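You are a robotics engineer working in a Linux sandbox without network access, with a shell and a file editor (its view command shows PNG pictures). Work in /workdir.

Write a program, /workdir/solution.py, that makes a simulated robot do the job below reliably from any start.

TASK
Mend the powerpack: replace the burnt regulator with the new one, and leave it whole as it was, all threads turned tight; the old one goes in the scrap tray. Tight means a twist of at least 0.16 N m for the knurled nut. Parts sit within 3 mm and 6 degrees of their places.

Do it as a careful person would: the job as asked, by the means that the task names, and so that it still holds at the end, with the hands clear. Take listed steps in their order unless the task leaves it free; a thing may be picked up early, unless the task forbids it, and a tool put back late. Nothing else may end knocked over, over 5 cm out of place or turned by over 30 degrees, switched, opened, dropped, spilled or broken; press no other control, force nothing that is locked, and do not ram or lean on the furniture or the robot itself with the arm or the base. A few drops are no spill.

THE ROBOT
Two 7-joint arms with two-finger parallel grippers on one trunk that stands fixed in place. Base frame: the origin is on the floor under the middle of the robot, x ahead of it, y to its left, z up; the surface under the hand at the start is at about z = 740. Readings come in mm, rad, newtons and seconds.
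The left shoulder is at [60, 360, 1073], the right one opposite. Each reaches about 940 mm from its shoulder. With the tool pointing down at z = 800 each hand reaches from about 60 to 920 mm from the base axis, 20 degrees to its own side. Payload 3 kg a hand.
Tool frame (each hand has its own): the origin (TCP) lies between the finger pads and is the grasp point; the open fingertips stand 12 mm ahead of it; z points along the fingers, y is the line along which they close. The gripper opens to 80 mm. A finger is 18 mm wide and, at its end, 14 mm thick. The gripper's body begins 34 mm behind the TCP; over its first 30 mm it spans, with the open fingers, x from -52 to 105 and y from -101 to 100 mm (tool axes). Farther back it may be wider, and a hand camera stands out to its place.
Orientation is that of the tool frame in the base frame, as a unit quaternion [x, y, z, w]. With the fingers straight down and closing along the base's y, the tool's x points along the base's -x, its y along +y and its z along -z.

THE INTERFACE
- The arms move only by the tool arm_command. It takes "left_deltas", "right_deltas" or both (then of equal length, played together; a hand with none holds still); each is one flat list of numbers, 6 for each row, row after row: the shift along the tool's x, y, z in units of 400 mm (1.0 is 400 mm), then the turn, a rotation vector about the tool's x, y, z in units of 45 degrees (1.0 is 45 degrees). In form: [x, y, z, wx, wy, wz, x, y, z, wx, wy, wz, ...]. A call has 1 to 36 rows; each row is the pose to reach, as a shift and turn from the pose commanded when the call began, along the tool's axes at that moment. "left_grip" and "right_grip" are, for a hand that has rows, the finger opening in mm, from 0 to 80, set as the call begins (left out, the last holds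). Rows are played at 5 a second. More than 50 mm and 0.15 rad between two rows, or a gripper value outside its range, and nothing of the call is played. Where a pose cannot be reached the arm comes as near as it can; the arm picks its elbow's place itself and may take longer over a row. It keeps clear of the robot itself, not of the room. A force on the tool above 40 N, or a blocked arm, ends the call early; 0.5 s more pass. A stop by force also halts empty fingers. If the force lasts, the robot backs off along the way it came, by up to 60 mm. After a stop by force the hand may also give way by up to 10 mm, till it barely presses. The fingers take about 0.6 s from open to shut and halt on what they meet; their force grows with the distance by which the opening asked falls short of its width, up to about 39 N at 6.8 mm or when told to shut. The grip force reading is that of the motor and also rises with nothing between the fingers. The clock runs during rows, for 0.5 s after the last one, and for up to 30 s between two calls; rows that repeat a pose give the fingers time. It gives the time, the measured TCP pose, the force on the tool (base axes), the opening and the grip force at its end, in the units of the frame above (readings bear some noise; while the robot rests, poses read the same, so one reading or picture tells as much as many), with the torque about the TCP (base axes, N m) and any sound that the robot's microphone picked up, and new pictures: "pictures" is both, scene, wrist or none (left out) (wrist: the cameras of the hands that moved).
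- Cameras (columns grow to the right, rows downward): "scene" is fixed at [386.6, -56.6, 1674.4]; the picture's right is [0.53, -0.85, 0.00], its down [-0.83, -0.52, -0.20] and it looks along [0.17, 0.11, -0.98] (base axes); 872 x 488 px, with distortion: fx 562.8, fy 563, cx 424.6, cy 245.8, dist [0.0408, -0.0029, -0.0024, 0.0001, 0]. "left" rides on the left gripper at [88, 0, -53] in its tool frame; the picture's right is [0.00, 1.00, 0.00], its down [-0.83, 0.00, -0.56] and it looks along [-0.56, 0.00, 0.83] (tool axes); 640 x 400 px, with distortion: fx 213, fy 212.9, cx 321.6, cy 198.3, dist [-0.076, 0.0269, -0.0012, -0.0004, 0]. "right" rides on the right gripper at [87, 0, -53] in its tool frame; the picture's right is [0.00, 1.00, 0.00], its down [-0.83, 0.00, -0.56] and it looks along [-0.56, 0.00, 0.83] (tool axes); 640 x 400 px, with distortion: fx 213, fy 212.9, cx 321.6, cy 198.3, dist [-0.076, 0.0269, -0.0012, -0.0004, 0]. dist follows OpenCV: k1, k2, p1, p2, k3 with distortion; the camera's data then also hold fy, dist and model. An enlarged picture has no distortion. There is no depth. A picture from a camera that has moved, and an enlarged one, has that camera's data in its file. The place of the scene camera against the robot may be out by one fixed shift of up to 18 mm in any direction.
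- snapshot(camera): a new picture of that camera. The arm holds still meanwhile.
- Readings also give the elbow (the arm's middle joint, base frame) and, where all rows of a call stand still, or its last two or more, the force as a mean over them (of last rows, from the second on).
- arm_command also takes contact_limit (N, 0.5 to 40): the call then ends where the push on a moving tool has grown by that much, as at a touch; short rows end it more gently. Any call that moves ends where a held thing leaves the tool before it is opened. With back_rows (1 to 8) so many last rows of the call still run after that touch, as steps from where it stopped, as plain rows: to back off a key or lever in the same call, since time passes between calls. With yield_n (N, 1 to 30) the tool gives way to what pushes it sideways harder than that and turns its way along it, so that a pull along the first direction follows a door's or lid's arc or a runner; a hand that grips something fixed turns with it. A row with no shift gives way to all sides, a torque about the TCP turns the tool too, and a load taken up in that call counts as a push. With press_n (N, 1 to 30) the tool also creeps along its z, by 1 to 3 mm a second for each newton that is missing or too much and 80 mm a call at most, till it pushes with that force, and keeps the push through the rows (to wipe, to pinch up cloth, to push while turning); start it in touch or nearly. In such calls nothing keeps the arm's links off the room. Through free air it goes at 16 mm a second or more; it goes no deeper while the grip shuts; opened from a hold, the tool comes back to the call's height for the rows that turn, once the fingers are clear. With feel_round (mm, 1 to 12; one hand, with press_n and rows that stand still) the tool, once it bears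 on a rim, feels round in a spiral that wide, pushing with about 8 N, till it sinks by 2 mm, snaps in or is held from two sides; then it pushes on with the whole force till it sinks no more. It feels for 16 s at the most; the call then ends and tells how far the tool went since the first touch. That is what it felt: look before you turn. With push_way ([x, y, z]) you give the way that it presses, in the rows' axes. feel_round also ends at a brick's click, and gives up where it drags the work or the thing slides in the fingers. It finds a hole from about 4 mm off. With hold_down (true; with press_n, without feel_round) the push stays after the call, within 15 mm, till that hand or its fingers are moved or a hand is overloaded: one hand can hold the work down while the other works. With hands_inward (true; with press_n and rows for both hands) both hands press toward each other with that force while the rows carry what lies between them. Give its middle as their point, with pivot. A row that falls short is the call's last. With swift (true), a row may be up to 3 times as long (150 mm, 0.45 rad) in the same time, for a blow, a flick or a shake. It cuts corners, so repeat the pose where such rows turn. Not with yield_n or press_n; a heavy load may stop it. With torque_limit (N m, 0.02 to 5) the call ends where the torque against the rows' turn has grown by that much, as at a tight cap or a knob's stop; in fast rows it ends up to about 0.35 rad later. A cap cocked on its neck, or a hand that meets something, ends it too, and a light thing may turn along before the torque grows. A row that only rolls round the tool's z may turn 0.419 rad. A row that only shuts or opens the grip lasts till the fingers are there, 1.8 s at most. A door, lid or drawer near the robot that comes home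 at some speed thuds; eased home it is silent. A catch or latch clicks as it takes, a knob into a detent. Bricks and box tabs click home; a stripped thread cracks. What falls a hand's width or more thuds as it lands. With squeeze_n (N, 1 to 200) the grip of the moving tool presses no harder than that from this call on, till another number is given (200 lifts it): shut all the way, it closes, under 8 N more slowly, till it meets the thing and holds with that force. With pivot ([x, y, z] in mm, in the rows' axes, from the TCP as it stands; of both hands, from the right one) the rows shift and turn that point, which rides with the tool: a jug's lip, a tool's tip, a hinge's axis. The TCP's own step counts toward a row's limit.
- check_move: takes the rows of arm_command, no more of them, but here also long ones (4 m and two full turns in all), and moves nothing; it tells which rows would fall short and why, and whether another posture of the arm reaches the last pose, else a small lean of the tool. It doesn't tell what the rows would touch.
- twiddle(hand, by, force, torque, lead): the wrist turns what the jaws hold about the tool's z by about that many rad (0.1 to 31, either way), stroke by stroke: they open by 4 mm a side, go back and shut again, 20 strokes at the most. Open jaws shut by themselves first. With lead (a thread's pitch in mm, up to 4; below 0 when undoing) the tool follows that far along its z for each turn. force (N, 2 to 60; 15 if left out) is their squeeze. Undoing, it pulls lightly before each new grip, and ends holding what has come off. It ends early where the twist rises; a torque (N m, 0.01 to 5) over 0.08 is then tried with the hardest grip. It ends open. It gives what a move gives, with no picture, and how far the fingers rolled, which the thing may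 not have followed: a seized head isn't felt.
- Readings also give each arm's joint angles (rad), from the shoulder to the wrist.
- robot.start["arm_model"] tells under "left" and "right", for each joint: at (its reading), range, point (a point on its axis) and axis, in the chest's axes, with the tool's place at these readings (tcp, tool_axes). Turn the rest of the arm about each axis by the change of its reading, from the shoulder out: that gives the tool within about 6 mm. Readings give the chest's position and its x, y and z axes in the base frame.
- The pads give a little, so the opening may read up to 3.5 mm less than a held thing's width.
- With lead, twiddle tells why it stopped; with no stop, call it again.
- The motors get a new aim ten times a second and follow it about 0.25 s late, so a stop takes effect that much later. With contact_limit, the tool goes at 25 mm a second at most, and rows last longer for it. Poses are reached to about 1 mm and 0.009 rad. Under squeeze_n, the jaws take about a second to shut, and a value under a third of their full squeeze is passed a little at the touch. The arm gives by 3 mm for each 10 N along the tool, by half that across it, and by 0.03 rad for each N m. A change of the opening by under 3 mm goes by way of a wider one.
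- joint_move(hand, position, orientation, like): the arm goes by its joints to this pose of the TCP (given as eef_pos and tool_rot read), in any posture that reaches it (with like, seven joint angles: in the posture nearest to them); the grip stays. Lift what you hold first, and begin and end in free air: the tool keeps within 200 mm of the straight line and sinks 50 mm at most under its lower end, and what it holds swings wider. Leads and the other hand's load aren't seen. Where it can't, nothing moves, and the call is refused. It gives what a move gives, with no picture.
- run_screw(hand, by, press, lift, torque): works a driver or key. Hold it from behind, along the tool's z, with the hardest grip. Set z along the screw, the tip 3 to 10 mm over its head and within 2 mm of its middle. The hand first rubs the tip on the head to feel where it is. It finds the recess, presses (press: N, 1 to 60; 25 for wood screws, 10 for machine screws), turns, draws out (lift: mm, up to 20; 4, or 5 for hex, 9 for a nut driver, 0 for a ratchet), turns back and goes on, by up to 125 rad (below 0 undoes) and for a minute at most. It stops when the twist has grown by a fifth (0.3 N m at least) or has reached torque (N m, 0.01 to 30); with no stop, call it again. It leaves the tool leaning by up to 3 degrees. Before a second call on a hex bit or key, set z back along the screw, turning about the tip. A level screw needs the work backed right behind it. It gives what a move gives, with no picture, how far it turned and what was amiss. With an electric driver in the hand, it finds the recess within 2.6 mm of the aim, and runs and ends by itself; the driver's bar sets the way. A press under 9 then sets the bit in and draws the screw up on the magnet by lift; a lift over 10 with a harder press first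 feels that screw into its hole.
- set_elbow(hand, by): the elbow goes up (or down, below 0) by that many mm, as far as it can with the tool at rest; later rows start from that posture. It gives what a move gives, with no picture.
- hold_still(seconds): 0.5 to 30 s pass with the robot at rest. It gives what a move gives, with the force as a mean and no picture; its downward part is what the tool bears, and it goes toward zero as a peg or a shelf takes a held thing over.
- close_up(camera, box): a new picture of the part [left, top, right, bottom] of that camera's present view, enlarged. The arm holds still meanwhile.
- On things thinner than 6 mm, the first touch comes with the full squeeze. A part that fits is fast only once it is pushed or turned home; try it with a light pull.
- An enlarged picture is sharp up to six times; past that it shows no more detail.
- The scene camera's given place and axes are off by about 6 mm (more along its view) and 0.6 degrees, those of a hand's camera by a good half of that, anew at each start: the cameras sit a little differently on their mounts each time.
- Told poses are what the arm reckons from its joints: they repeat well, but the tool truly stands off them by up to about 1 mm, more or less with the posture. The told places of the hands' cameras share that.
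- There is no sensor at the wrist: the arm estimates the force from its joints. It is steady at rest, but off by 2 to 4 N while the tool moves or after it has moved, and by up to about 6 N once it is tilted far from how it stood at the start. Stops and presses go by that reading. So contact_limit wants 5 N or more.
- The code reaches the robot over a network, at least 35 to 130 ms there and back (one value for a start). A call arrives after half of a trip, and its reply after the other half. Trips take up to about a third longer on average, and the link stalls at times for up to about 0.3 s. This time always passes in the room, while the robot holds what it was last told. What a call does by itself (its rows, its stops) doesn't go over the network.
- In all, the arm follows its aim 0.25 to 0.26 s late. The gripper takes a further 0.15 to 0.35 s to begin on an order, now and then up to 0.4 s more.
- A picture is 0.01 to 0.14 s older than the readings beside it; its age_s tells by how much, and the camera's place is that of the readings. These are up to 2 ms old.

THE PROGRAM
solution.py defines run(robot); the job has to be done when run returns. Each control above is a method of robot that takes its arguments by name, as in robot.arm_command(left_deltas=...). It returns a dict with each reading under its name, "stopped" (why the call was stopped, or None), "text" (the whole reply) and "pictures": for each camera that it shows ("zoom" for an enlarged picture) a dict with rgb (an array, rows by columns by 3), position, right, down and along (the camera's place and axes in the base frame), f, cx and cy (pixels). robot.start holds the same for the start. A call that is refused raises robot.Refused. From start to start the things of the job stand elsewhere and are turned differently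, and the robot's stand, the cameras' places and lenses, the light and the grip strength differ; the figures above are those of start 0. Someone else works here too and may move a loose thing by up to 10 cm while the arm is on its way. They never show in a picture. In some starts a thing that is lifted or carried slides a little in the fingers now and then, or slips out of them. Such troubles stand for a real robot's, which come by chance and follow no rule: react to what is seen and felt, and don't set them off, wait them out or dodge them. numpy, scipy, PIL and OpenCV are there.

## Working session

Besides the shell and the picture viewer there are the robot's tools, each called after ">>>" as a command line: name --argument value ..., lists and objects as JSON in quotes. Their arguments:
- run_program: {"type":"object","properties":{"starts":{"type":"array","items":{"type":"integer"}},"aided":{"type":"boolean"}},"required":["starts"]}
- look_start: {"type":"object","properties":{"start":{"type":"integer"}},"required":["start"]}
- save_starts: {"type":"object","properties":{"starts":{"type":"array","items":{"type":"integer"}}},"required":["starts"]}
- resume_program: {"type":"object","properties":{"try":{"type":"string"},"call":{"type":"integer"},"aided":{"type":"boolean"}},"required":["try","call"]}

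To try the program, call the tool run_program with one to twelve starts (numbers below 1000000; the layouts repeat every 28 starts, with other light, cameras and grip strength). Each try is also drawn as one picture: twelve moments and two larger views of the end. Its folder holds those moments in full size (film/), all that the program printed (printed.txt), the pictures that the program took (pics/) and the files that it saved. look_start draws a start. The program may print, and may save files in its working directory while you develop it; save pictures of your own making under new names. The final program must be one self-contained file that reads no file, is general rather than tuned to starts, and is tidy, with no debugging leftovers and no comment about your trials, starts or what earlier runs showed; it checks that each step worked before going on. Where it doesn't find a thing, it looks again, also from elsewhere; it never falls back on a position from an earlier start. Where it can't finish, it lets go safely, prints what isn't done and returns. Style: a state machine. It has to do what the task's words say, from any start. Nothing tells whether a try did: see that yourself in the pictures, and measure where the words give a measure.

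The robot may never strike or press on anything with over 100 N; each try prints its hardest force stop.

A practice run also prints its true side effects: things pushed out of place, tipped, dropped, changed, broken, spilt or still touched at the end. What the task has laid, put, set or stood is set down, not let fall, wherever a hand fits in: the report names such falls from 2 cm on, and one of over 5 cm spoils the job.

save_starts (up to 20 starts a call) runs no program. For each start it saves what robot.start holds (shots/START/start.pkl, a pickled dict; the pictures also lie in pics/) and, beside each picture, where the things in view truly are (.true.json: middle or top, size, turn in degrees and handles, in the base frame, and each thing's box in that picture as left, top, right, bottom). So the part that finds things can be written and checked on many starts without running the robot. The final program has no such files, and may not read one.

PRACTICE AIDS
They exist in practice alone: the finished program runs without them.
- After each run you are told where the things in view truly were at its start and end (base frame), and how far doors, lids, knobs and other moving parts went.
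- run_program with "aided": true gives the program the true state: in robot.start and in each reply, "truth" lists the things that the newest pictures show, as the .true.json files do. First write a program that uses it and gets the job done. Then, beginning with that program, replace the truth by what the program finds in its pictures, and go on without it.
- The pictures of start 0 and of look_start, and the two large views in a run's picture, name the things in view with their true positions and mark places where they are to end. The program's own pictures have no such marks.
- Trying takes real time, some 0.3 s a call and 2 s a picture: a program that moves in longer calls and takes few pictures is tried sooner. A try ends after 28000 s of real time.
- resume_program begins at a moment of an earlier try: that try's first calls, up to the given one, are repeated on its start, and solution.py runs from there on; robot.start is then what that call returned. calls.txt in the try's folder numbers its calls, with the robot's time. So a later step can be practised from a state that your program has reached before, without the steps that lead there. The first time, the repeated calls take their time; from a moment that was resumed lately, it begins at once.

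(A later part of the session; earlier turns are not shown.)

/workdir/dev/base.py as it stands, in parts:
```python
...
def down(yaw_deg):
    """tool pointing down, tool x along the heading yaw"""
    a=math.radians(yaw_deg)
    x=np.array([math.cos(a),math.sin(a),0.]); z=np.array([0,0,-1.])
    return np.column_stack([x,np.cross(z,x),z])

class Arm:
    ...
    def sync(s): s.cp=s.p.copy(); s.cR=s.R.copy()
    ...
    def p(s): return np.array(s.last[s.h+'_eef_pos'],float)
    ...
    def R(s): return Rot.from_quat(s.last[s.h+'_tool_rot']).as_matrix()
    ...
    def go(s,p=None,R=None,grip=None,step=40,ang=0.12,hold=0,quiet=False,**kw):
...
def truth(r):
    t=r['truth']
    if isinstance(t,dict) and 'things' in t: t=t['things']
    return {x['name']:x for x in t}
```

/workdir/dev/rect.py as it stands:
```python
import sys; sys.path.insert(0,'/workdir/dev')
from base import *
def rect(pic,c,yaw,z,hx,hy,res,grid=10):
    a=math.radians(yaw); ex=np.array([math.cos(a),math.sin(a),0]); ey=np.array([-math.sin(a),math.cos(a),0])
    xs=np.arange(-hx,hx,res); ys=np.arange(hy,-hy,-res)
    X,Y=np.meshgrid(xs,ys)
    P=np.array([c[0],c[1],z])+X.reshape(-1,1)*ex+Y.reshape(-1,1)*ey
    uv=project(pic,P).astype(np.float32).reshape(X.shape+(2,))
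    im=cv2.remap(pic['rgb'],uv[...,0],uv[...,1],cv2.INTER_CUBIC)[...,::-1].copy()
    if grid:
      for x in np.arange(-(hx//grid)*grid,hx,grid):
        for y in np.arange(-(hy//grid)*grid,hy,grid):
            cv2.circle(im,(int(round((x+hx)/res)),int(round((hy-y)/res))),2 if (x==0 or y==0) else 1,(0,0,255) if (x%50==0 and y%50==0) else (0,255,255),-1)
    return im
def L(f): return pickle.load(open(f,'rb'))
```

```bash
cd /workdir; cat dev/base.py > solution.py; cat >> solution.py <<'EOF'

def run(robot):
    import time
    a=Arm(robot,'left')
    N=np.array([651.4,-38.3,818.9])
    def yaw(): return math.degrees(math.atan2(a.R[1,0],a.R[0,0]))%360
    def T(r,tag): 
        t=truth(r); print(tag,'t',r['clock'],'tool %.1f'%yaw(),'z',a.p[2],'gap',a.gap,'T',r['left_ft_torque'],'F',r['left_wrist_force'],'nut',t['knurled nut']['yaw'],'base',t['powerpack base']['centre'],t['powerpack base']['yaw'],r['stopped'],[x for x in r['text'].split('\n') if not x.startswith(('left','right','ch','cl','stopped'))])
    def tq(n=8):
        v=[robot.hold_still(seconds=0.5)['left_ft_torque'][2] for i in range(n)]; print('    tq mean %.3f sd %.3f'%(np.mean(v),np.std(v)))
    y=yaw()
    t0=time.time(); tq(12); print('real',time.time()-t0)
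    print([robot.hold_still(seconds=5)['left_ft_torque'][2] for i in range(4)])
    T(a.go(N,down(y+40),quiet=True),'back')
    a.last=robot.twiddle(hand='left',by=0.5,force=15,lead=1.0,torque=0.25); T(a.last,'tw'); 
    a.last=robot.twiddle(hand='left',by=1.0,force=15,lead=1.0,torque=0.25); T(a.last,'tw');
    a.sync(); tq()
    T(a.go(N,down(200),grip=33,quiet=True),'back'); tq()
    a.go(grip=0,squeeze_n=200,quiet=True)
    y=200
    for i in range(12):
        y-=8
        T(a.go(N,down(y),ang=0.05,quiet=True),'cw %.1f'%y); tq()
EOF
```

```text
(no output)
```

>>> resume_program --try "runs/012_start1" --call 393 --aided true

```text
start 1: the program ran to its end; ended at 775 s after 145 calls; force stops 0; side effects: ps nut is still touched; picture: runs/014_start1/film.png
truly, at the start (base frame, mm): powerpack base middle [638.0, -39.0, 776.0], turned -177.0 degrees; new regulator middle [394.0, 18.0, 748.0], turned -143.0 degrees; powerpack cover middle [638.0, -39.0, 785.0], turned -177.0 degrees; knurled nut middle [652.0, -38.0, 812.0], turned -177.0 degrees; scrap top [503.0, 105.0, 744.0], turned -131.0 degrees; scrap tray middle [503.0, 105.0, 752.0], turned -131.0 degrees
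truly, at the end (base frame, mm): powerpack base middle [637.0, -39.0, 776.0], turned -177.0 degrees; powerpack cover middle [637.0, -39.0, 785.0], turned -177.0 degrees; knurled nut middle [651.0, -38.0, 812.0], turned 147.0 degrees; burnt regulator middle [503.0, 107.0, 752.0], turned -131.0 degrees; scrap top [503.0, 105.0, 744.0], turned -131.0 degrees; scrap tray middle [503.0, 105.0, 752.0], turned -131.0 degrees
e hardest at 40 N']
    tq mean -0.031 sd 0.008
cw 192.0 t 655.9 tool 192.4 z 818.9 gap 23.0 T [0.27, -0.02, 0.11] F [-0.3, -1.2, 1.6] nut 156.0 base [637.0, -39.0, 776.0] -177.0 None ['stops so far: 1, the hardest at 40 N']
    tq mean 0.055 sd 0.070
cw 184.0 t 666.0 tool 184.2 z 818.8 gap 23.3 T [-0.21, -0.13, 0.29] F [0.1, -0.4, 0.6] nut 155.0 base [637.0, -39.0, 776.0] -177.0 None ['stops so far: 1, the hardest at 40 N']
    tq mean -0.015 sd 0.067
cw 176.0 t 676.0 tool 176.1 z 818.7 gap 22.8 T [-0.1, -0.09, 0.08] F [1.1, -1.3, -0.1] nut 155.0 base [637.0, -39.0, 776.0] -177.0 None ['stops so far: 1, the hardest at 40 N']
    tq mean -0.025 sd 0.085
cw 168.0 t 686.0 tool 168.5 z 818.5 gap 22.8 T [-0.08, -0.05, 0.32] F [0.7, -0.9, -0.7] nut 155.0 base [637.0, -39.0, 776.0] -177.0 None ['stops so far: 1, the hardest at 40 N']
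    tq mean 0.081 sd 0.109
cw 160.0 t 696.0 tool 160.7 z 818.5 gap 22.8 T [0.11, -0.05, 0.45] F [0.9, -2.0, 0.7] nut 149.0 base [637.0, -39.0, 776.0] -177.0 None ['stops so far: 1, the hardest at 40 N']
    tq mean 0.111 sd 0.129
cw 152.0 t 706.0 tool 152.3 z 818.5 gap 23.0 T [-0.03, -0.11, 0.24] F [1.8, -2.0, 0.1] nut 147.0 base [637.0, -39.0, 776.0] -177.0 None ['stops so far: 1, the hardest at 40 N']
    tq mean 0.116 sd 0.082
cw 144.0 t 716.1 tool 144.4 z 818.4 gap 23.3 T [0.19, -0.26, 0.0] F [-1.2, -2.2, 0.7] nut 147.0 base [637.0, -39.0, 776.0] -177.0 None ['stops so far: 1, the hardest at 40 N']
    tq mean -0.054 sd 0.125
cw 136.0 t 726.1 tool 136.0 z 818.4 gap 22.8 T [-0.11, -0.1, 0.13] F [0.0, -0.8, 0.7] nut 147.0 base [637.0, -39.0, 776.0] -177.0 None ['stops so far: 1, the hardest at 40 N']
    tq mean -0.116 sd 0.109
cw 128.0 t 736.1 tool 128.9 z 818.4 gap 22.8 T [-0.06, -0.02, 0.43] F [3.1, -0.7, 0.3] nut 147.0 base [637.0, -39.0, 776.0] -177.0 None ['stops so far: 1, the hardest at 40 N']
    tq mean 0.111 sd 0.090
cw 120.0 t 746.1 tool 120.3 z 818.4 gap 23.0 T [-0.12, -0.23, 0.11] F [-0.9, -0.1, 1.7] nut 146.0 base [637.0, -39.0, 776.0] -177.0 None ['stops so far: 1, the hardest at 40 N']
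    tq mean 0.042 sd 0.080
cw 112.0 t 756.1 tool 112.3 z 818.3 gap 23.0 T [-0.03, 0.22, 0.1] F [-1.8, -2.0, 1.1] nut 146.0 base [637.0, -39.0, 776.0] -177.0 None ['stops so far: 1, the hardest at 40 N']
    tq mean 0.055 sd 0.098
cw 104.0 t 766.3 tool 103.8 z 818.3 gap 22.8 T [-0.11, 0.04, -0.07] F [-1.5, -0.4, 0.8] nut 146.0 base [637.0, -39.0, 776.0] -177.0 None ['stops so far: 1, the hardest at 40 N']
    tq mean -0.115 sd 0.082
```

```bash
cd /workdir; cat runs/014_start1/printed.txt | cut -c1-330
```

```text
    tq mean -0.007 sd 0.040
real 42.973761320114136
[-0.04, -0.02, -0.02, 0.02]
back t 611.6 tool 224.0 z 818.9 gap 22.8 T [-0.02, -0.07, -0.08] F [-0.6, -0.3, 0.1] nut -151.0 base [637.0, -39.0, 776.0] -177.0 None ['stops so far: 1, the hardest at 40 N']
tw t 616.8 tool 195.3 z 818.8 gap 37.0 T [-0.2, -0.14, 0.04] F [-0.2, 0.7, 0.3] nut -180.0 base [637.0, -39.0, 776.0] -177.0 None ['stops so far: 1, the hardest at 40 N', 'fingers rolled: 0.506', 'strokes: 1']
tw t 633.4 tool 139.1 z 819.5 gap 36.5 T [-0.03, 0.08, -0.07] F [1.3, -0.2, 0.3] nut 163.0 base [637.0, -39.0, 776.0] -177.0 None ['stops so far: 1, the hardest at 40 N', 'fingers rolled: 0.995', 'strokes: 2']
    tq mean -0.074 sd 0.013
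back t 644.7 tool 199.8 z 819.0 gap 33.4 T [-0.02, -0.07, -0.07] F [0.7, -0.9, 1.6] nut 163.0 base [637.0, -39.0, 776.0] -177.0 None ['stops so far: 1, the hardest at 40 N']
    tq mean -0.031 sd 0.008
cw 192.0 t 655.9 tool 192.4 z 818.9 gap 23.0 T [0.27, -0.02, 0.11] F [-0.3, -1.2, 1.6] nut 156.0 base [637.0, -39.0, 776.0] -177.0 None ['stops so far: 1, the hardest at 40 N']
    tq mean 0.055 sd 0.070
cw 184.0 t 666.0 tool 184.2 z 818.8 gap 23.3 T [-0.21, -0.13, 0.29] F [0.1, -0.4, 0.6] nut 155.0 base [637.0, -39.0, 776.0] -177.0 None ['stops so far: 1, the hardest at 40 N']
    tq mean -0.015 sd 0.067
cw 176.0 t 676.0 tool 176.1 z 818.7 gap 22.8 T [-0.1, -0.09, 0.08] F [1.1, -1.3, -0.1] nut 155.0 base [637.0, -39.0, 776.0] -177.0 None ['stops so far: 1, the hardest at 40 N']
    tq mean -0.025 sd 0.085
cw 168.0 t 686.0 tool 168.5 z 818.5 gap 22.8 T [-0.08, -0.05, 0.32] F [0.7, -0.9, -0.7] nut 155.0 base [637.0, -39.0, 776.0] -177.0 None ['stops so far: 1, the hardest at 40 N']
    tq mean 0.081 sd 0.109
cw 160.0 t 696.0 tool 160.7 z 818.5 gap 22.8 T [0.11, -0.05, 0.45] F [0.9, -2.0, 0.7] nut 149.0 base [637.0, -39.0, 776.0] -177.0 None ['stops so far: 1, the hardest at 40 N']
    tq mean 0.111 sd 0.129
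cw 152.0 t 706.0 tool 152.3 z 818.5 gap 23.0 T [-0.03, -0.11, 0.24] F [1.8, -2.0, 0.1] nut 147.0 base [637.0, -39.0, 776.0] -177.0 None ['stops so far: 1, the hardest at 40 N']
    tq mean 0.116 sd 0.082
cw 144.0 t 716.1 tool 144.4 z 818.4 gap 23.3 T [0.19, -0.26, 0.0] F [-1.2, -2.2, 0.7] nut 147.0 base [637.0, -39.0, 776.0] -177.0 None ['stops so far: 1, the hardest at 40 N']
    tq mean -0.054 sd 0.125
cw 136.0 t 726.1 tool 136.0 z 818.4 gap 22.8 T [-0.11, -0.1, 0.13] F [0.0, -0.8, 0.7] nut 147.0 base [637.0, -39.0, 776.0] -177.0 None ['stops so far: 1, the hardest at 40 N']
    tq mean -0.116 sd 0.109
cw 128.0 t 736.1 tool 128.9 z 818.4 gap 22.8 T [-0.06, -0.02, 0.43] F [3.1, -0.7, 0.3] nut 147.0 base [637.0, -39.0, 776.0] -177.0 None ['stops so far: 1, the hardest at 40 N']
    tq mean 0.111 sd 0.090
cw 120.0 t 746.1 tool 120.3 z 818.4 gap 23.0 T [-0.12, -0.23, 0.11] F [-0.9, -0.1, 1.7] nut 146.0 base [637.0, -39.0, 776.0] -177.0 None ['stops so far: 1, the hardest at 40 N']
    tq mean 0.042 sd 0.080
cw 112.0 t 756.1 tool 112.3 z 818.3 gap 23.0 T [-0.03, 0.22, 0.1] F [-1.8, -2.0, 1.1] nut 146.0 base [637.0, -39.0, 776.0] -177.0 None ['stops so far: 1, the hardest at 40 N']
    tq mean 0.055 sd 0.098
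cw 104.0 t 766.3 tool 103.8 z 818.3 gap 22.8 T [-0.11, 0.04, -0.07] F [-1.5, -0.4, 0.8] nut 146.0 base [637.0, -39.0, 776.0] -177.0 None ['stops so far: 1, the hardest at 40 N']
    tq mean -0.115 sd 0.082
```

```bash
cd /workdir; cat > dev/kin_test.py <<'EOF'
import sys; sys.path.insert(0,'/workdir/dev')
from rect import *
import re,ast
for i in range(0,28,3):
    s=L(f'shots/{i}/start.pkl'); o=[]
    for h in ['left','right']:
        R=Rot.from_quat(s[h+'_tool_rot']).as_matrix(); pic=s['pictures'][h]
        o.append((np.round(R.T@(pic['position']-s[h+'_eef_pos']),1),np.round(R.T@pic['along'],3),pic['f'],pic['cx'],pic['cy'],pic['dist'][0]))
    print(i,o, s['chest position'])
s=L('shots/1/start.pkl')
def fk(m,q):
    R=np.eye(3);t=np.zeros(3);P=[];A=[]
    for p,a,d in zip(np.array(m['point']),np.array(m['axis']),np.array(q)-m['at']):
        a=a/np.linalg.norm(a)
        P.append(R@p+t);A.append(R@a)
        r=Rot.from_rotvec(a*d).as_matrix(); t=R@(p-r@p)+t; R=R@r
    return R@m['tcp']+t+[0,0,1073],R@np.array(m['tool_axes']).T,np.array(P)+[0,0,1073],np.array(A)
m=s['arm_model']['left']
rows=[]
for f in ['005','006','007','008']:
  for l in open(f'runs/{f}_start1/printed.txt'):
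    g=re.search(r' p (\[.*?\]) q (\[.*?\]).* J (\[.*?\])',l)
    if g: rows.append([np.array(ast.literal_eval(x)) for x in g.groups()])
err=[fk(m,q)[0]-p for p,_,q in rows]; print(np.mean(err,0),np.std(err,0),np.abs(err).max(0))
q=np.array(m['at'])
for k,(p,r,qq) in enumerate(rows):
    p0,R0,_,_=fk(m,q); R1=Rot.from_quat(r).as_matrix(); w=Rot.from_matrix(R1@R0.T).as_rotvec()
    for u in np.linspace(0,1,12)[1:]:
        for it in range(2):
            pc,Rc,P,A=fk(m,q); J=np.vstack([np.cross(A,pc-P).T/1000,A.T])
            e=np.r_[(p0+(p-p0)*u-pc)/1000,Rot.from_matrix(Rot.from_rotvec(w*u).as_matrix()@R0@Rc.T).as_rotvec()]
            q=q+np.linalg.pinv(J)@e
    if k in(0,2,3,4) or k>len(rows)-60 and k%4==0: print(k,np.round(q,2),qq)
EOF
python3 dev/kin_test.py
```

```text
0 [(array([ 88.1,   0.1, -51.6]), array([-0.564,  0.   ,  0.826]), 213.0, 321.6, 198.3, np.float64(-0.076)), (array([ 86.6,   0.7, -53. ]), array([-0.564,  0.   ,  0.826]), 213.0, 321.6, 198.3, np.float64(-0.076))] [-0.1, 0.0, 1073.1]
3 [(array([ 86.6,   0. , -52.5]), array([-0.563, -0.002,  0.827]), 213.0, 321.6, 198.3, np.float64(-0.076)), (array([ 86.8,  -0.5, -52.8]), array([-0.564, -0.001,  0.826]), 213.0, 321.6, 198.3, np.float64(-0.076))] [0.0, 0.1, 1073.0]
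6 [(array([ 86.2,  -0.1, -52.7]), array([-0.562,  0.001,  0.827]), 213.0, 321.6, 198.3, np.float64(-0.076)), (array([ 87. ,   0.1, -53. ]), array([-0.563, -0.   ,  0.827]), 213.0, 321.6, 198.3, np.float64(-0.076))] [0.1, 0.2, 1073.0]
9 [(array([ 86.9,  -0.1, -52.8]), array([-0.563,  0.   ,  0.827]), 213.0, 321.6, 198.3, np.float64(-0.076)), (array([ 86.9,   0.1, -53.1]), array([-0.562,  0.   ,  0.827]), 213.0, 321.6, 198.3, np.float64(-0.076))] [-0.0, 0.0, 1073.0]
12 [(array([ 86.7,   0.2, -52.7]), array([-0.562,  0.001,  0.827]), 213.0, 321.6, 198.3, np.float64(-0.076)), (array([ 86.4,   0.1, -52.9]), array([-0.562,  0.001,  0.827]), 213.0, 321.6, 198.3, np.float64(-0.076))] [-0.0, 0.1, 1073.1]
15 [(array([ 86.6,   0.4, -52.6]), array([-0.563,  0.   ,  0.827]), 213.0, 321.6, 198.3, np.float64(-0.076)), (array([ 86.8,   0.3, -53. ]), array([-0.562,  0.   ,  0.827]), 213.0, 321.6, 198.3, np.float64(-0.076))] [0.0, -0.0, 1073.1]
18 [(array([ 86.7,  -0.1, -52.4]), array([-0.562, -0.001,  0.827]), 213.0, 321.6, 198.3, np.float64(-0.076)), (array([ 86.9,   0.4, -53.1]), array([-0.562, -0.   ,  0.827]), 213.0, 321.6, 198.3, np.float64(-0.076))] [0.2, 0.1, 1073.1]
21 [(array([ 86.5,   0.3, -52.8]), array([-0.562, -0.   ,  0.827]), 213.0, 321.6, 198.3, np.float64(-0.076)), (array([ 86.5,   0.4, -53.1]), array([-0.563,  0.   ,  0.827]), 213.0, 321.6, 198.3, np.float64(-0.076))] [0.1, 0.0, 1073.0]
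24 [(array([ 86.5,   0.1, -52.7]), array([-0.563, -0.001,  0.827]), 213.0, 321.6, 198.3, np.float64(-0.076)), (array([ 86.8,   0.7, -53. ]), array([-0.563, -0.001,  0.826]), 213.0, 321.6, 198.3, np.float64(-0.076))] [0.2, -0.2, 1073.1]
27 [(array([ 86.8,  -0.1, -52.9]), array([-0.561,  0.001,  0.828]), 213.0, 321.6, 198.3, np.float64(-0.076)), (array([ 86.8,   0.1, -53.1]), array([-0.561,  0.002,  0.828]), 213.0, 321.6, 198.3, np.float64(-0.076))] [-0.2, 0.1, 1073.0]
[-0.01877276  0.00069986  0.01972589] [0.42966434 0.51371224 0.50309805] [1.02518625 1.29560766 1.10807374]
0 [ 0.36  0.75  0.29  1.5  -0.24  0.94 -0.07] [ 0.368  0.745  0.281  1.497 -0.236  0.935 -0.068]
2 [ 0.38  0.85  0.26  1.49 -0.26  0.84 -0.05] [ 0.386  0.846  0.257  1.487 -0.258  0.841 -0.054]
3 [ 0.27  0.87  0.4   1.49 -0.41  0.86 -0.75] [ 0.283  0.873  0.389  1.485 -0.398  0.86  -0.757]
4 [ 0.57  0.82  0.02  1.5  -0.02  0.82  1.14] [ 0.59   0.824  0.003  1.497 -0.002  0.82   1.127]
72 [ 0.54  0.82  0.06  1.49 -0.06  0.83  1.15] [ 0.599  0.817 -0.007  1.496  0.009  0.829  1.11 ]
76 [ 0.55  0.82  0.06  1.49 -0.06  0.83  1.15] [ 0.6    0.815 -0.009  1.496  0.005  0.833  1.115]
80 [ 0.55  0.81  0.06  1.49 -0.06  0.84  1.15] [ 0.6    0.812 -0.007  1.496  0.002  0.84   1.119]
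84 [ 0.16  0.99  0.23  1.4  -0.28  0.78 -0.29] [ 0.208  0.986  0.168  1.4   -0.208  0.775 -0.33 ]
88 [ 0.49  0.64  0.17  1.75 -0.15  0.76  0.79] [ 0.56   0.637  0.096  1.749 -0.084  0.761  0.747]
92 [ 0.48  0.55  0.19  1.74 -0.13  0.87  0.77] [ 0.553  0.539  0.105  1.742 -0.07   0.866  0.735]
96 [ 0.26  0.76 -0.01  1.66  0.01  0.72  1.03] [ 0.325  0.761 -0.084  1.656  0.084  0.728  0.986]
100 [ 0.32  0.68  0.31  1.63 -0.25  0.88 -0.06] [ 0.384  0.665  0.232  1.628 -0.187  0.869 -0.098]
104 [ 0.51  0.7   0.15  1.74 -0.15  0.71  0.79] [ 0.579  0.698  0.075  1.738 -0.079  0.709  0.745]
108 [ 0.38  0.67 -0.01  1.98  0.01  0.5   1.16] [ 0.454  0.672 -0.075  1.981  0.096  0.496  1.096]
112 [ 0.5   0.62  0.16  1.75 -0.14  0.77  0.78] [ 0.578  0.616  0.079  1.754 -0.068  0.77   0.737]
116 [ 0.52  0.76  0.14  1.73 -0.16  0.67  0.79] [ 0.585  0.75   0.068  1.728 -0.077  0.663  0.742]
120 [0.51 0.48 0.01 2.33 0.   0.32 1.37] [ 0.595  0.482 -0.059  2.332  0.098  0.328  1.297]
124 [0.52 0.22 0.01 2.37 0.   0.55 1.37] [ 0.627  0.223 -0.101  2.368  0.047  0.548  1.335]
128 [ 0.37  0.85  0.42  1.53 -0.42  0.86 -0.57] [ 0.431  0.829  0.346  1.529 -0.344  0.85  -0.606]
```

```bash
cd /workdir; ls; ls dev runs view; cat dev/base.py; cat dev/rect.py; cat dev/kin_test.py; cat dev/mont.py; cat dev/tab.py
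```

```text
dev
pics
runs
shots
solution.py
start0
view
dev:
base.py
kin_test.py
mont.py
rect.py
tab.py

runs:
003_start1
004_start1
005_start1
006_start1
007_start1
008_start1
009_start1
010_start1
011_start1
012_start1
013_start1
014_start1

view:
m.png
sc0.png
sc18.png
sc27.png
sc9.png
import math, pickle
import numpy as np
import cv2
from scipy.spatial.transform import Rotation as Rot

def down(yaw_deg):
    """tool pointing down, tool x along the heading yaw"""
    a=math.radians(yaw_deg)
    x=np.array([math.cos(a),math.sin(a),0.]); z=np.array([0,0,-1.])
    return np.column_stack([x,np.cross(z,x),z])

class Arm:
    def __init__(s,robot,hand):
        s.r=robot; s.h=hand; s.last=robot.start; s.sync()
    def sync(s): s.cp=s.p.copy(); s.cR=s.R.copy()
    @property
    def p(s): return np.array(s.last[s.h+'_eef_pos'],float)
    @property
    def R(s): return Rot.from_quat(s.last[s.h+'_tool_rot']).as_matrix()
    @property
    def F(s): return np.array(s.last[s.h+'_wrist_force'],float)
    @property
    def gap(s): return s.last[s.h+'_finger_gap']
    def go(s,p=None,R=None,grip=None,step=40,ang=0.12,hold=0,quiet=False,**kw):
        R=s.cR if R is None else R
        p=s.cp if p is None else np.array(p,float)
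        d=s.cR.T@(p-s.cp); w=Rot.from_matrix(s.cR.T@R).as_rotvec()
        n=max(1,math.ceil(np.linalg.norm(d)/step),math.ceil(np.linalg.norm(w)/ang))
        rows=[np.r_[d*k/n/400,w*k/n/(math.pi/4)] for k in range(1,n+1)]
        rows+=[rows[-1]]*hold
        a={s.h+'_deltas':[float(v) for r in rows for v in r]}
        if grip is not None: a[s.h+'_grip']=grip
        s.last=s.r.arm_command(**a,**kw)
        if s.last['stopped'] or 'out of reach' in s.last['text'] or 'press_n' in kw or 'yield_n' in kw: s.sync()
        else: s.cp,s.cR=p.copy(),R.copy()
        if not quiet: s.show('go '+str(np.round(p,1)))
        return s.last
    def fine(s,p,R=None,tol=0.25):
        R=s.cR if R is None else R
        s.go(p,R,quiet=True)
        for _ in range(3):
            e=np.array(p)-s.p; w=Rot.from_matrix(R@s.R.T)
            if np.linalg.norm(e)<tol and w.magnitude()<0.004: break
            s.go(s.cp+e,w.as_matrix()@s.cR,quiet=True); print('   fine',np.round(e,2),round(w.magnitude(),4),'->',np.round(np.array(p)-s.p,2))
    def up(s,dz,**kw): return s.go(s.cp+[0,0,dz],**kw)
    def show(s,t=''):
        l=s.last;h=s.h
        print(t,'| t',l['clock'],'p',l[h+'_eef_pos'],'q',l[h+'_tool_rot'],'F',l[h+'_wrist_force'],'T',l[h+'_ft_torque'],'gap',l[h+'_finger_gap'],l[h+'_gripper_force'],'stop',(l['stopped'] or '')[:70])
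        extra=[x for x in l['text'].split('\n') if not x.startswith(('left_','right_','chest','clock','left joints','right joints','stopped in'))]
        if extra: print('   ',extra)
    def snap(s,name,cam=None):
        r=s.r.snapshot(camera=cam or s.h); pic=r['pictures'][cam or s.h]
        pickle.dump(dict(pic=pic,p=s.p,R=s.R,truth=r.get('truth')),open(name+'.pkl','wb')); return pic
    def zoom(s,name,box,cam=None):
        r=s.r.close_up(camera=cam or s.h,box=[int(b) for b in box]); pic=r['pictures']['zoom']
        pickle.dump(dict(pic=pic,p=s.p,R=s.R,truth=r.get('truth')),open(name+'.pkl','wb')); 
        print(name,{k:(v if k!='rgb' else v.shape) for k,v in pic.items()})
        return pic

def project(pic,P):
    d=np.atleast_2d(P)-pic['position']
    x=d@pic['right']/(d@pic['along']); y=d@pic['down']/(d@pic['along'])
    k=pic.get('dist')
    if k is not None:
        r2=x*x+y*y; g=1+k[0]*r2+k[1]*r2**2+k[4]*r2**3
        x,y=x*g+2*k[2]*x*y+k[3]*(r2+2*x*x), y*g+k[2]*(r2+2*y*y)+2*k[3]*x*y
    return np.c_[pic['cx']+pic['f']*x,pic['cy']+pic.get('fy',pic['f'])*y]
def truth(r):
    t=r['truth']
    if isinstance(t,dict) and 'things' in t: t=t['things']
    return {x['name']:x for x in t}
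import sys; sys.path.insert(0,'/workdir/dev')
from base import *
def rect(pic,c,yaw,z,hx,hy,res,grid=10):
    a=math.radians(yaw); ex=np.array([math.cos(a),math.sin(a),0]); ey=np.array([-math.sin(a),math.cos(a),0])
    xs=np.arange(-hx,hx,res); ys=np.arange(hy,-hy,-res)
    X,Y=np.meshgrid(xs,ys)
    P=np.array([c[0],c[1],z])+X.reshape(-1,1)*ex+Y.reshape(-1,1)*ey
    uv=project(pic,P).astype(np.float32).reshape(X.shape+(2,))
    im=cv2.remap(pic['rgb'],uv[...,0],uv[...,1],cv2.INTER_CUBIC)[...,::-1].copy()
    if grid:
      for x in np.arange(-(hx//grid)*grid,hx,grid):
        for y in np.arange(-(hy//grid)*grid,hy,grid):
            cv2.circle(im,(int(round((x+hx)/res)),int(round((hy-y)/res))),2 if (x==0 or y==0) else 1,(0,0,255) if (x%50==0 and y%50==0) else (0,255,255),-1)
    return im
def L(f): return pickle.load(open(f,'rb'))
import sys; sys.path.insert(0,'/workdir/dev')
from rect import *
import re,ast
for i in range(0,28,3):
    s=L(f'shots/{i}/start.pkl'); o=[]
    for h in ['left','right']:
        R=Rot.from_quat(s[h+'_tool_rot']).as_matrix(); pic=s['pictures'][h]
        o.append((np.round(R.T@(pic['position']-s[h+'_eef_pos']),1),np.round(R.T@pic['along'],3),pic['f'],pic['cx'],pic['cy'],pic['dist'][0]))
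    print(i,o, s['chest position'])
s=L('shots/1/start.pkl')
def fk(m,q):
    R=np.eye(3);t=np.zeros(3);P=[];A=[]
    for p,a,d in zip(np.array(m['point']),np.array(m['axis']),np.array(q)-m['at']):
        a=a/np.linalg.norm(a)
        P.append(R@p+t);A.append(R@a)
        r=Rot.from_rotvec(a*d).as_matrix(); t=R@(p-r@p)+t; R=R@r
    return R@m['tcp']+t+[0,0,1073],R@np.array(m['tool_axes']).T,np.array(P)+[0,0,1073],np.array(A)
m=s['arm_model']['left']
rows=[]
for f in ['005','006','007','008']:
  for l in open(f'runs/{f}_start1/printed.txt'):
    g=re.search(r' p (\[.*?\]) q (\[.*?\]).* J (\[.*?\])',l)
    if g: rows.append([np.array(ast.literal_eval(x)) for x in g.groups()])
err=[fk(m,q)[0]-p for p,_,q in rows]; print(np.mean(err,0),np.std(err,0),np.abs(err).max(0))
q=np.array(m['at'])
for k,(p,r,qq) in enumerate(rows):
    p0,R0,_,_=fk(m,q); R1=Rot.from_quat(r).as_matrix(); w=Rot.from_matrix(R1@R0.T).as_rotvec()
    for u in np.linspace(0,1,12)[1:]:
        for it in range(2):
            pc,Rc,P,A=fk(m,q); J=np.vstack([np.cross(A,pc-P).T/1000,A.T])
            e=np.r_[(p0+(p-p0)*u-pc)/1000,Rot.from_matrix(Rot.from_rotvec(w*u).as_matrix()@R0@Rc.T).as_rotvec()]
            q=q+np.linalg.pinv(J)@e
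    if k in(0,2,3,4) or k>len(rows)-60 and k%4==0: print(k,np.round(q,2),qq)
import sys,cv2,numpy as np,os
out=sys.argv[1]; cols=int(sys.argv[2]); sc=float(sys.argv[3]); ims=[]
for f in sys.argv[4:]:
    im=cv2.imread(f); im=cv2.resize(im,(int(640*sc),int(400*sc)),interpolation=cv2.INTER_AREA)
    cv2.putText(im,os.path.basename(f)[:-4],(4,16),0,0.5,(0,255,255),1); ims.append(im)
while len(ims)%cols: ims.append(np.zeros_like(ims[0]))
cv2.imwrite(out,np.vstack([np.hstack(ims[i:i+cols]) for i in range(0,len(ims),cols)]))
import sys; sys.path.insert(0,'/workdir/dev')
from rect import *
import json
ims=[]
for i in range(28):
    s=L(f'shots/{i}/start.pkl'); pic=s['pictures']['scene']
    t={x['name']:x for x in json.load(open(f'shots/{i}/pics/000_scene.true.json'))['things']}
    c=np.array(t['powerpack base']['centre'][:2])
    res=2.
    im=rect(pic,c,0,740,600,600,res,0)
    hsv=cv2.cvtColor(cv2.GaussianBlur(im,(0,0),1),cv2.COLOR_BGR2HSV)
    m=((hsv[...,0]>45)&(hsv[...,0]<95)&(hsv[...,1]>45)&(hsv[...,2]>20)).astype(np.uint8)
    m=cv2.morphologyEx(m,cv2.MORPH_OPEN,np.ones((3,3)))
    n,lab,st,_=cv2.connectedComponentsWithStats(m); k=1+np.argmax(st[1:,4])
    ys,xs=np.nonzero(lab==k)
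    P=np.c_[c[0]-600+xs*res,c[1]+600-ys*res]
    (cx,cy),(w,h),ang=cv2.minAreaRect(P.astype(np.float32))
    if w<h: w,h,ang=h,w,ang-90
    a=math.radians(ang); u=np.array([math.cos(a),math.sin(a)]); nrm=np.array([u[1],-u[0]])
    if nrm[1]>0: nrm=-nrm
    d=(P@nrm).max()
    g=lambda n:np.array(t[n].get('centre',t[n].get('top'))[:2])
    S={'L':np.array([60,360]),'R':np.array([60,-360])}
    print(i,'table c %.0f %.0f size %.0f %.0f ang %.1f wall d %.0f'%(cx,cy,w,h,ang,d),'| to wall: nut %.0f reg %.0f tray %.0f shoulderR %.0f'%(d-g('knurled nut')@nrm,d-g('new regulator')@nrm,d-g('scrap')@nrm,d-S['R']@nrm),
      '| reach',{k:[int(np.linalg.norm(g(n)-v)) for n in ['knurled nut','new regulator','scrap']] for k,v in S.items()}, 'yaw rel',round(t['powerpack base']['yaw']-ang+180)%360)
```

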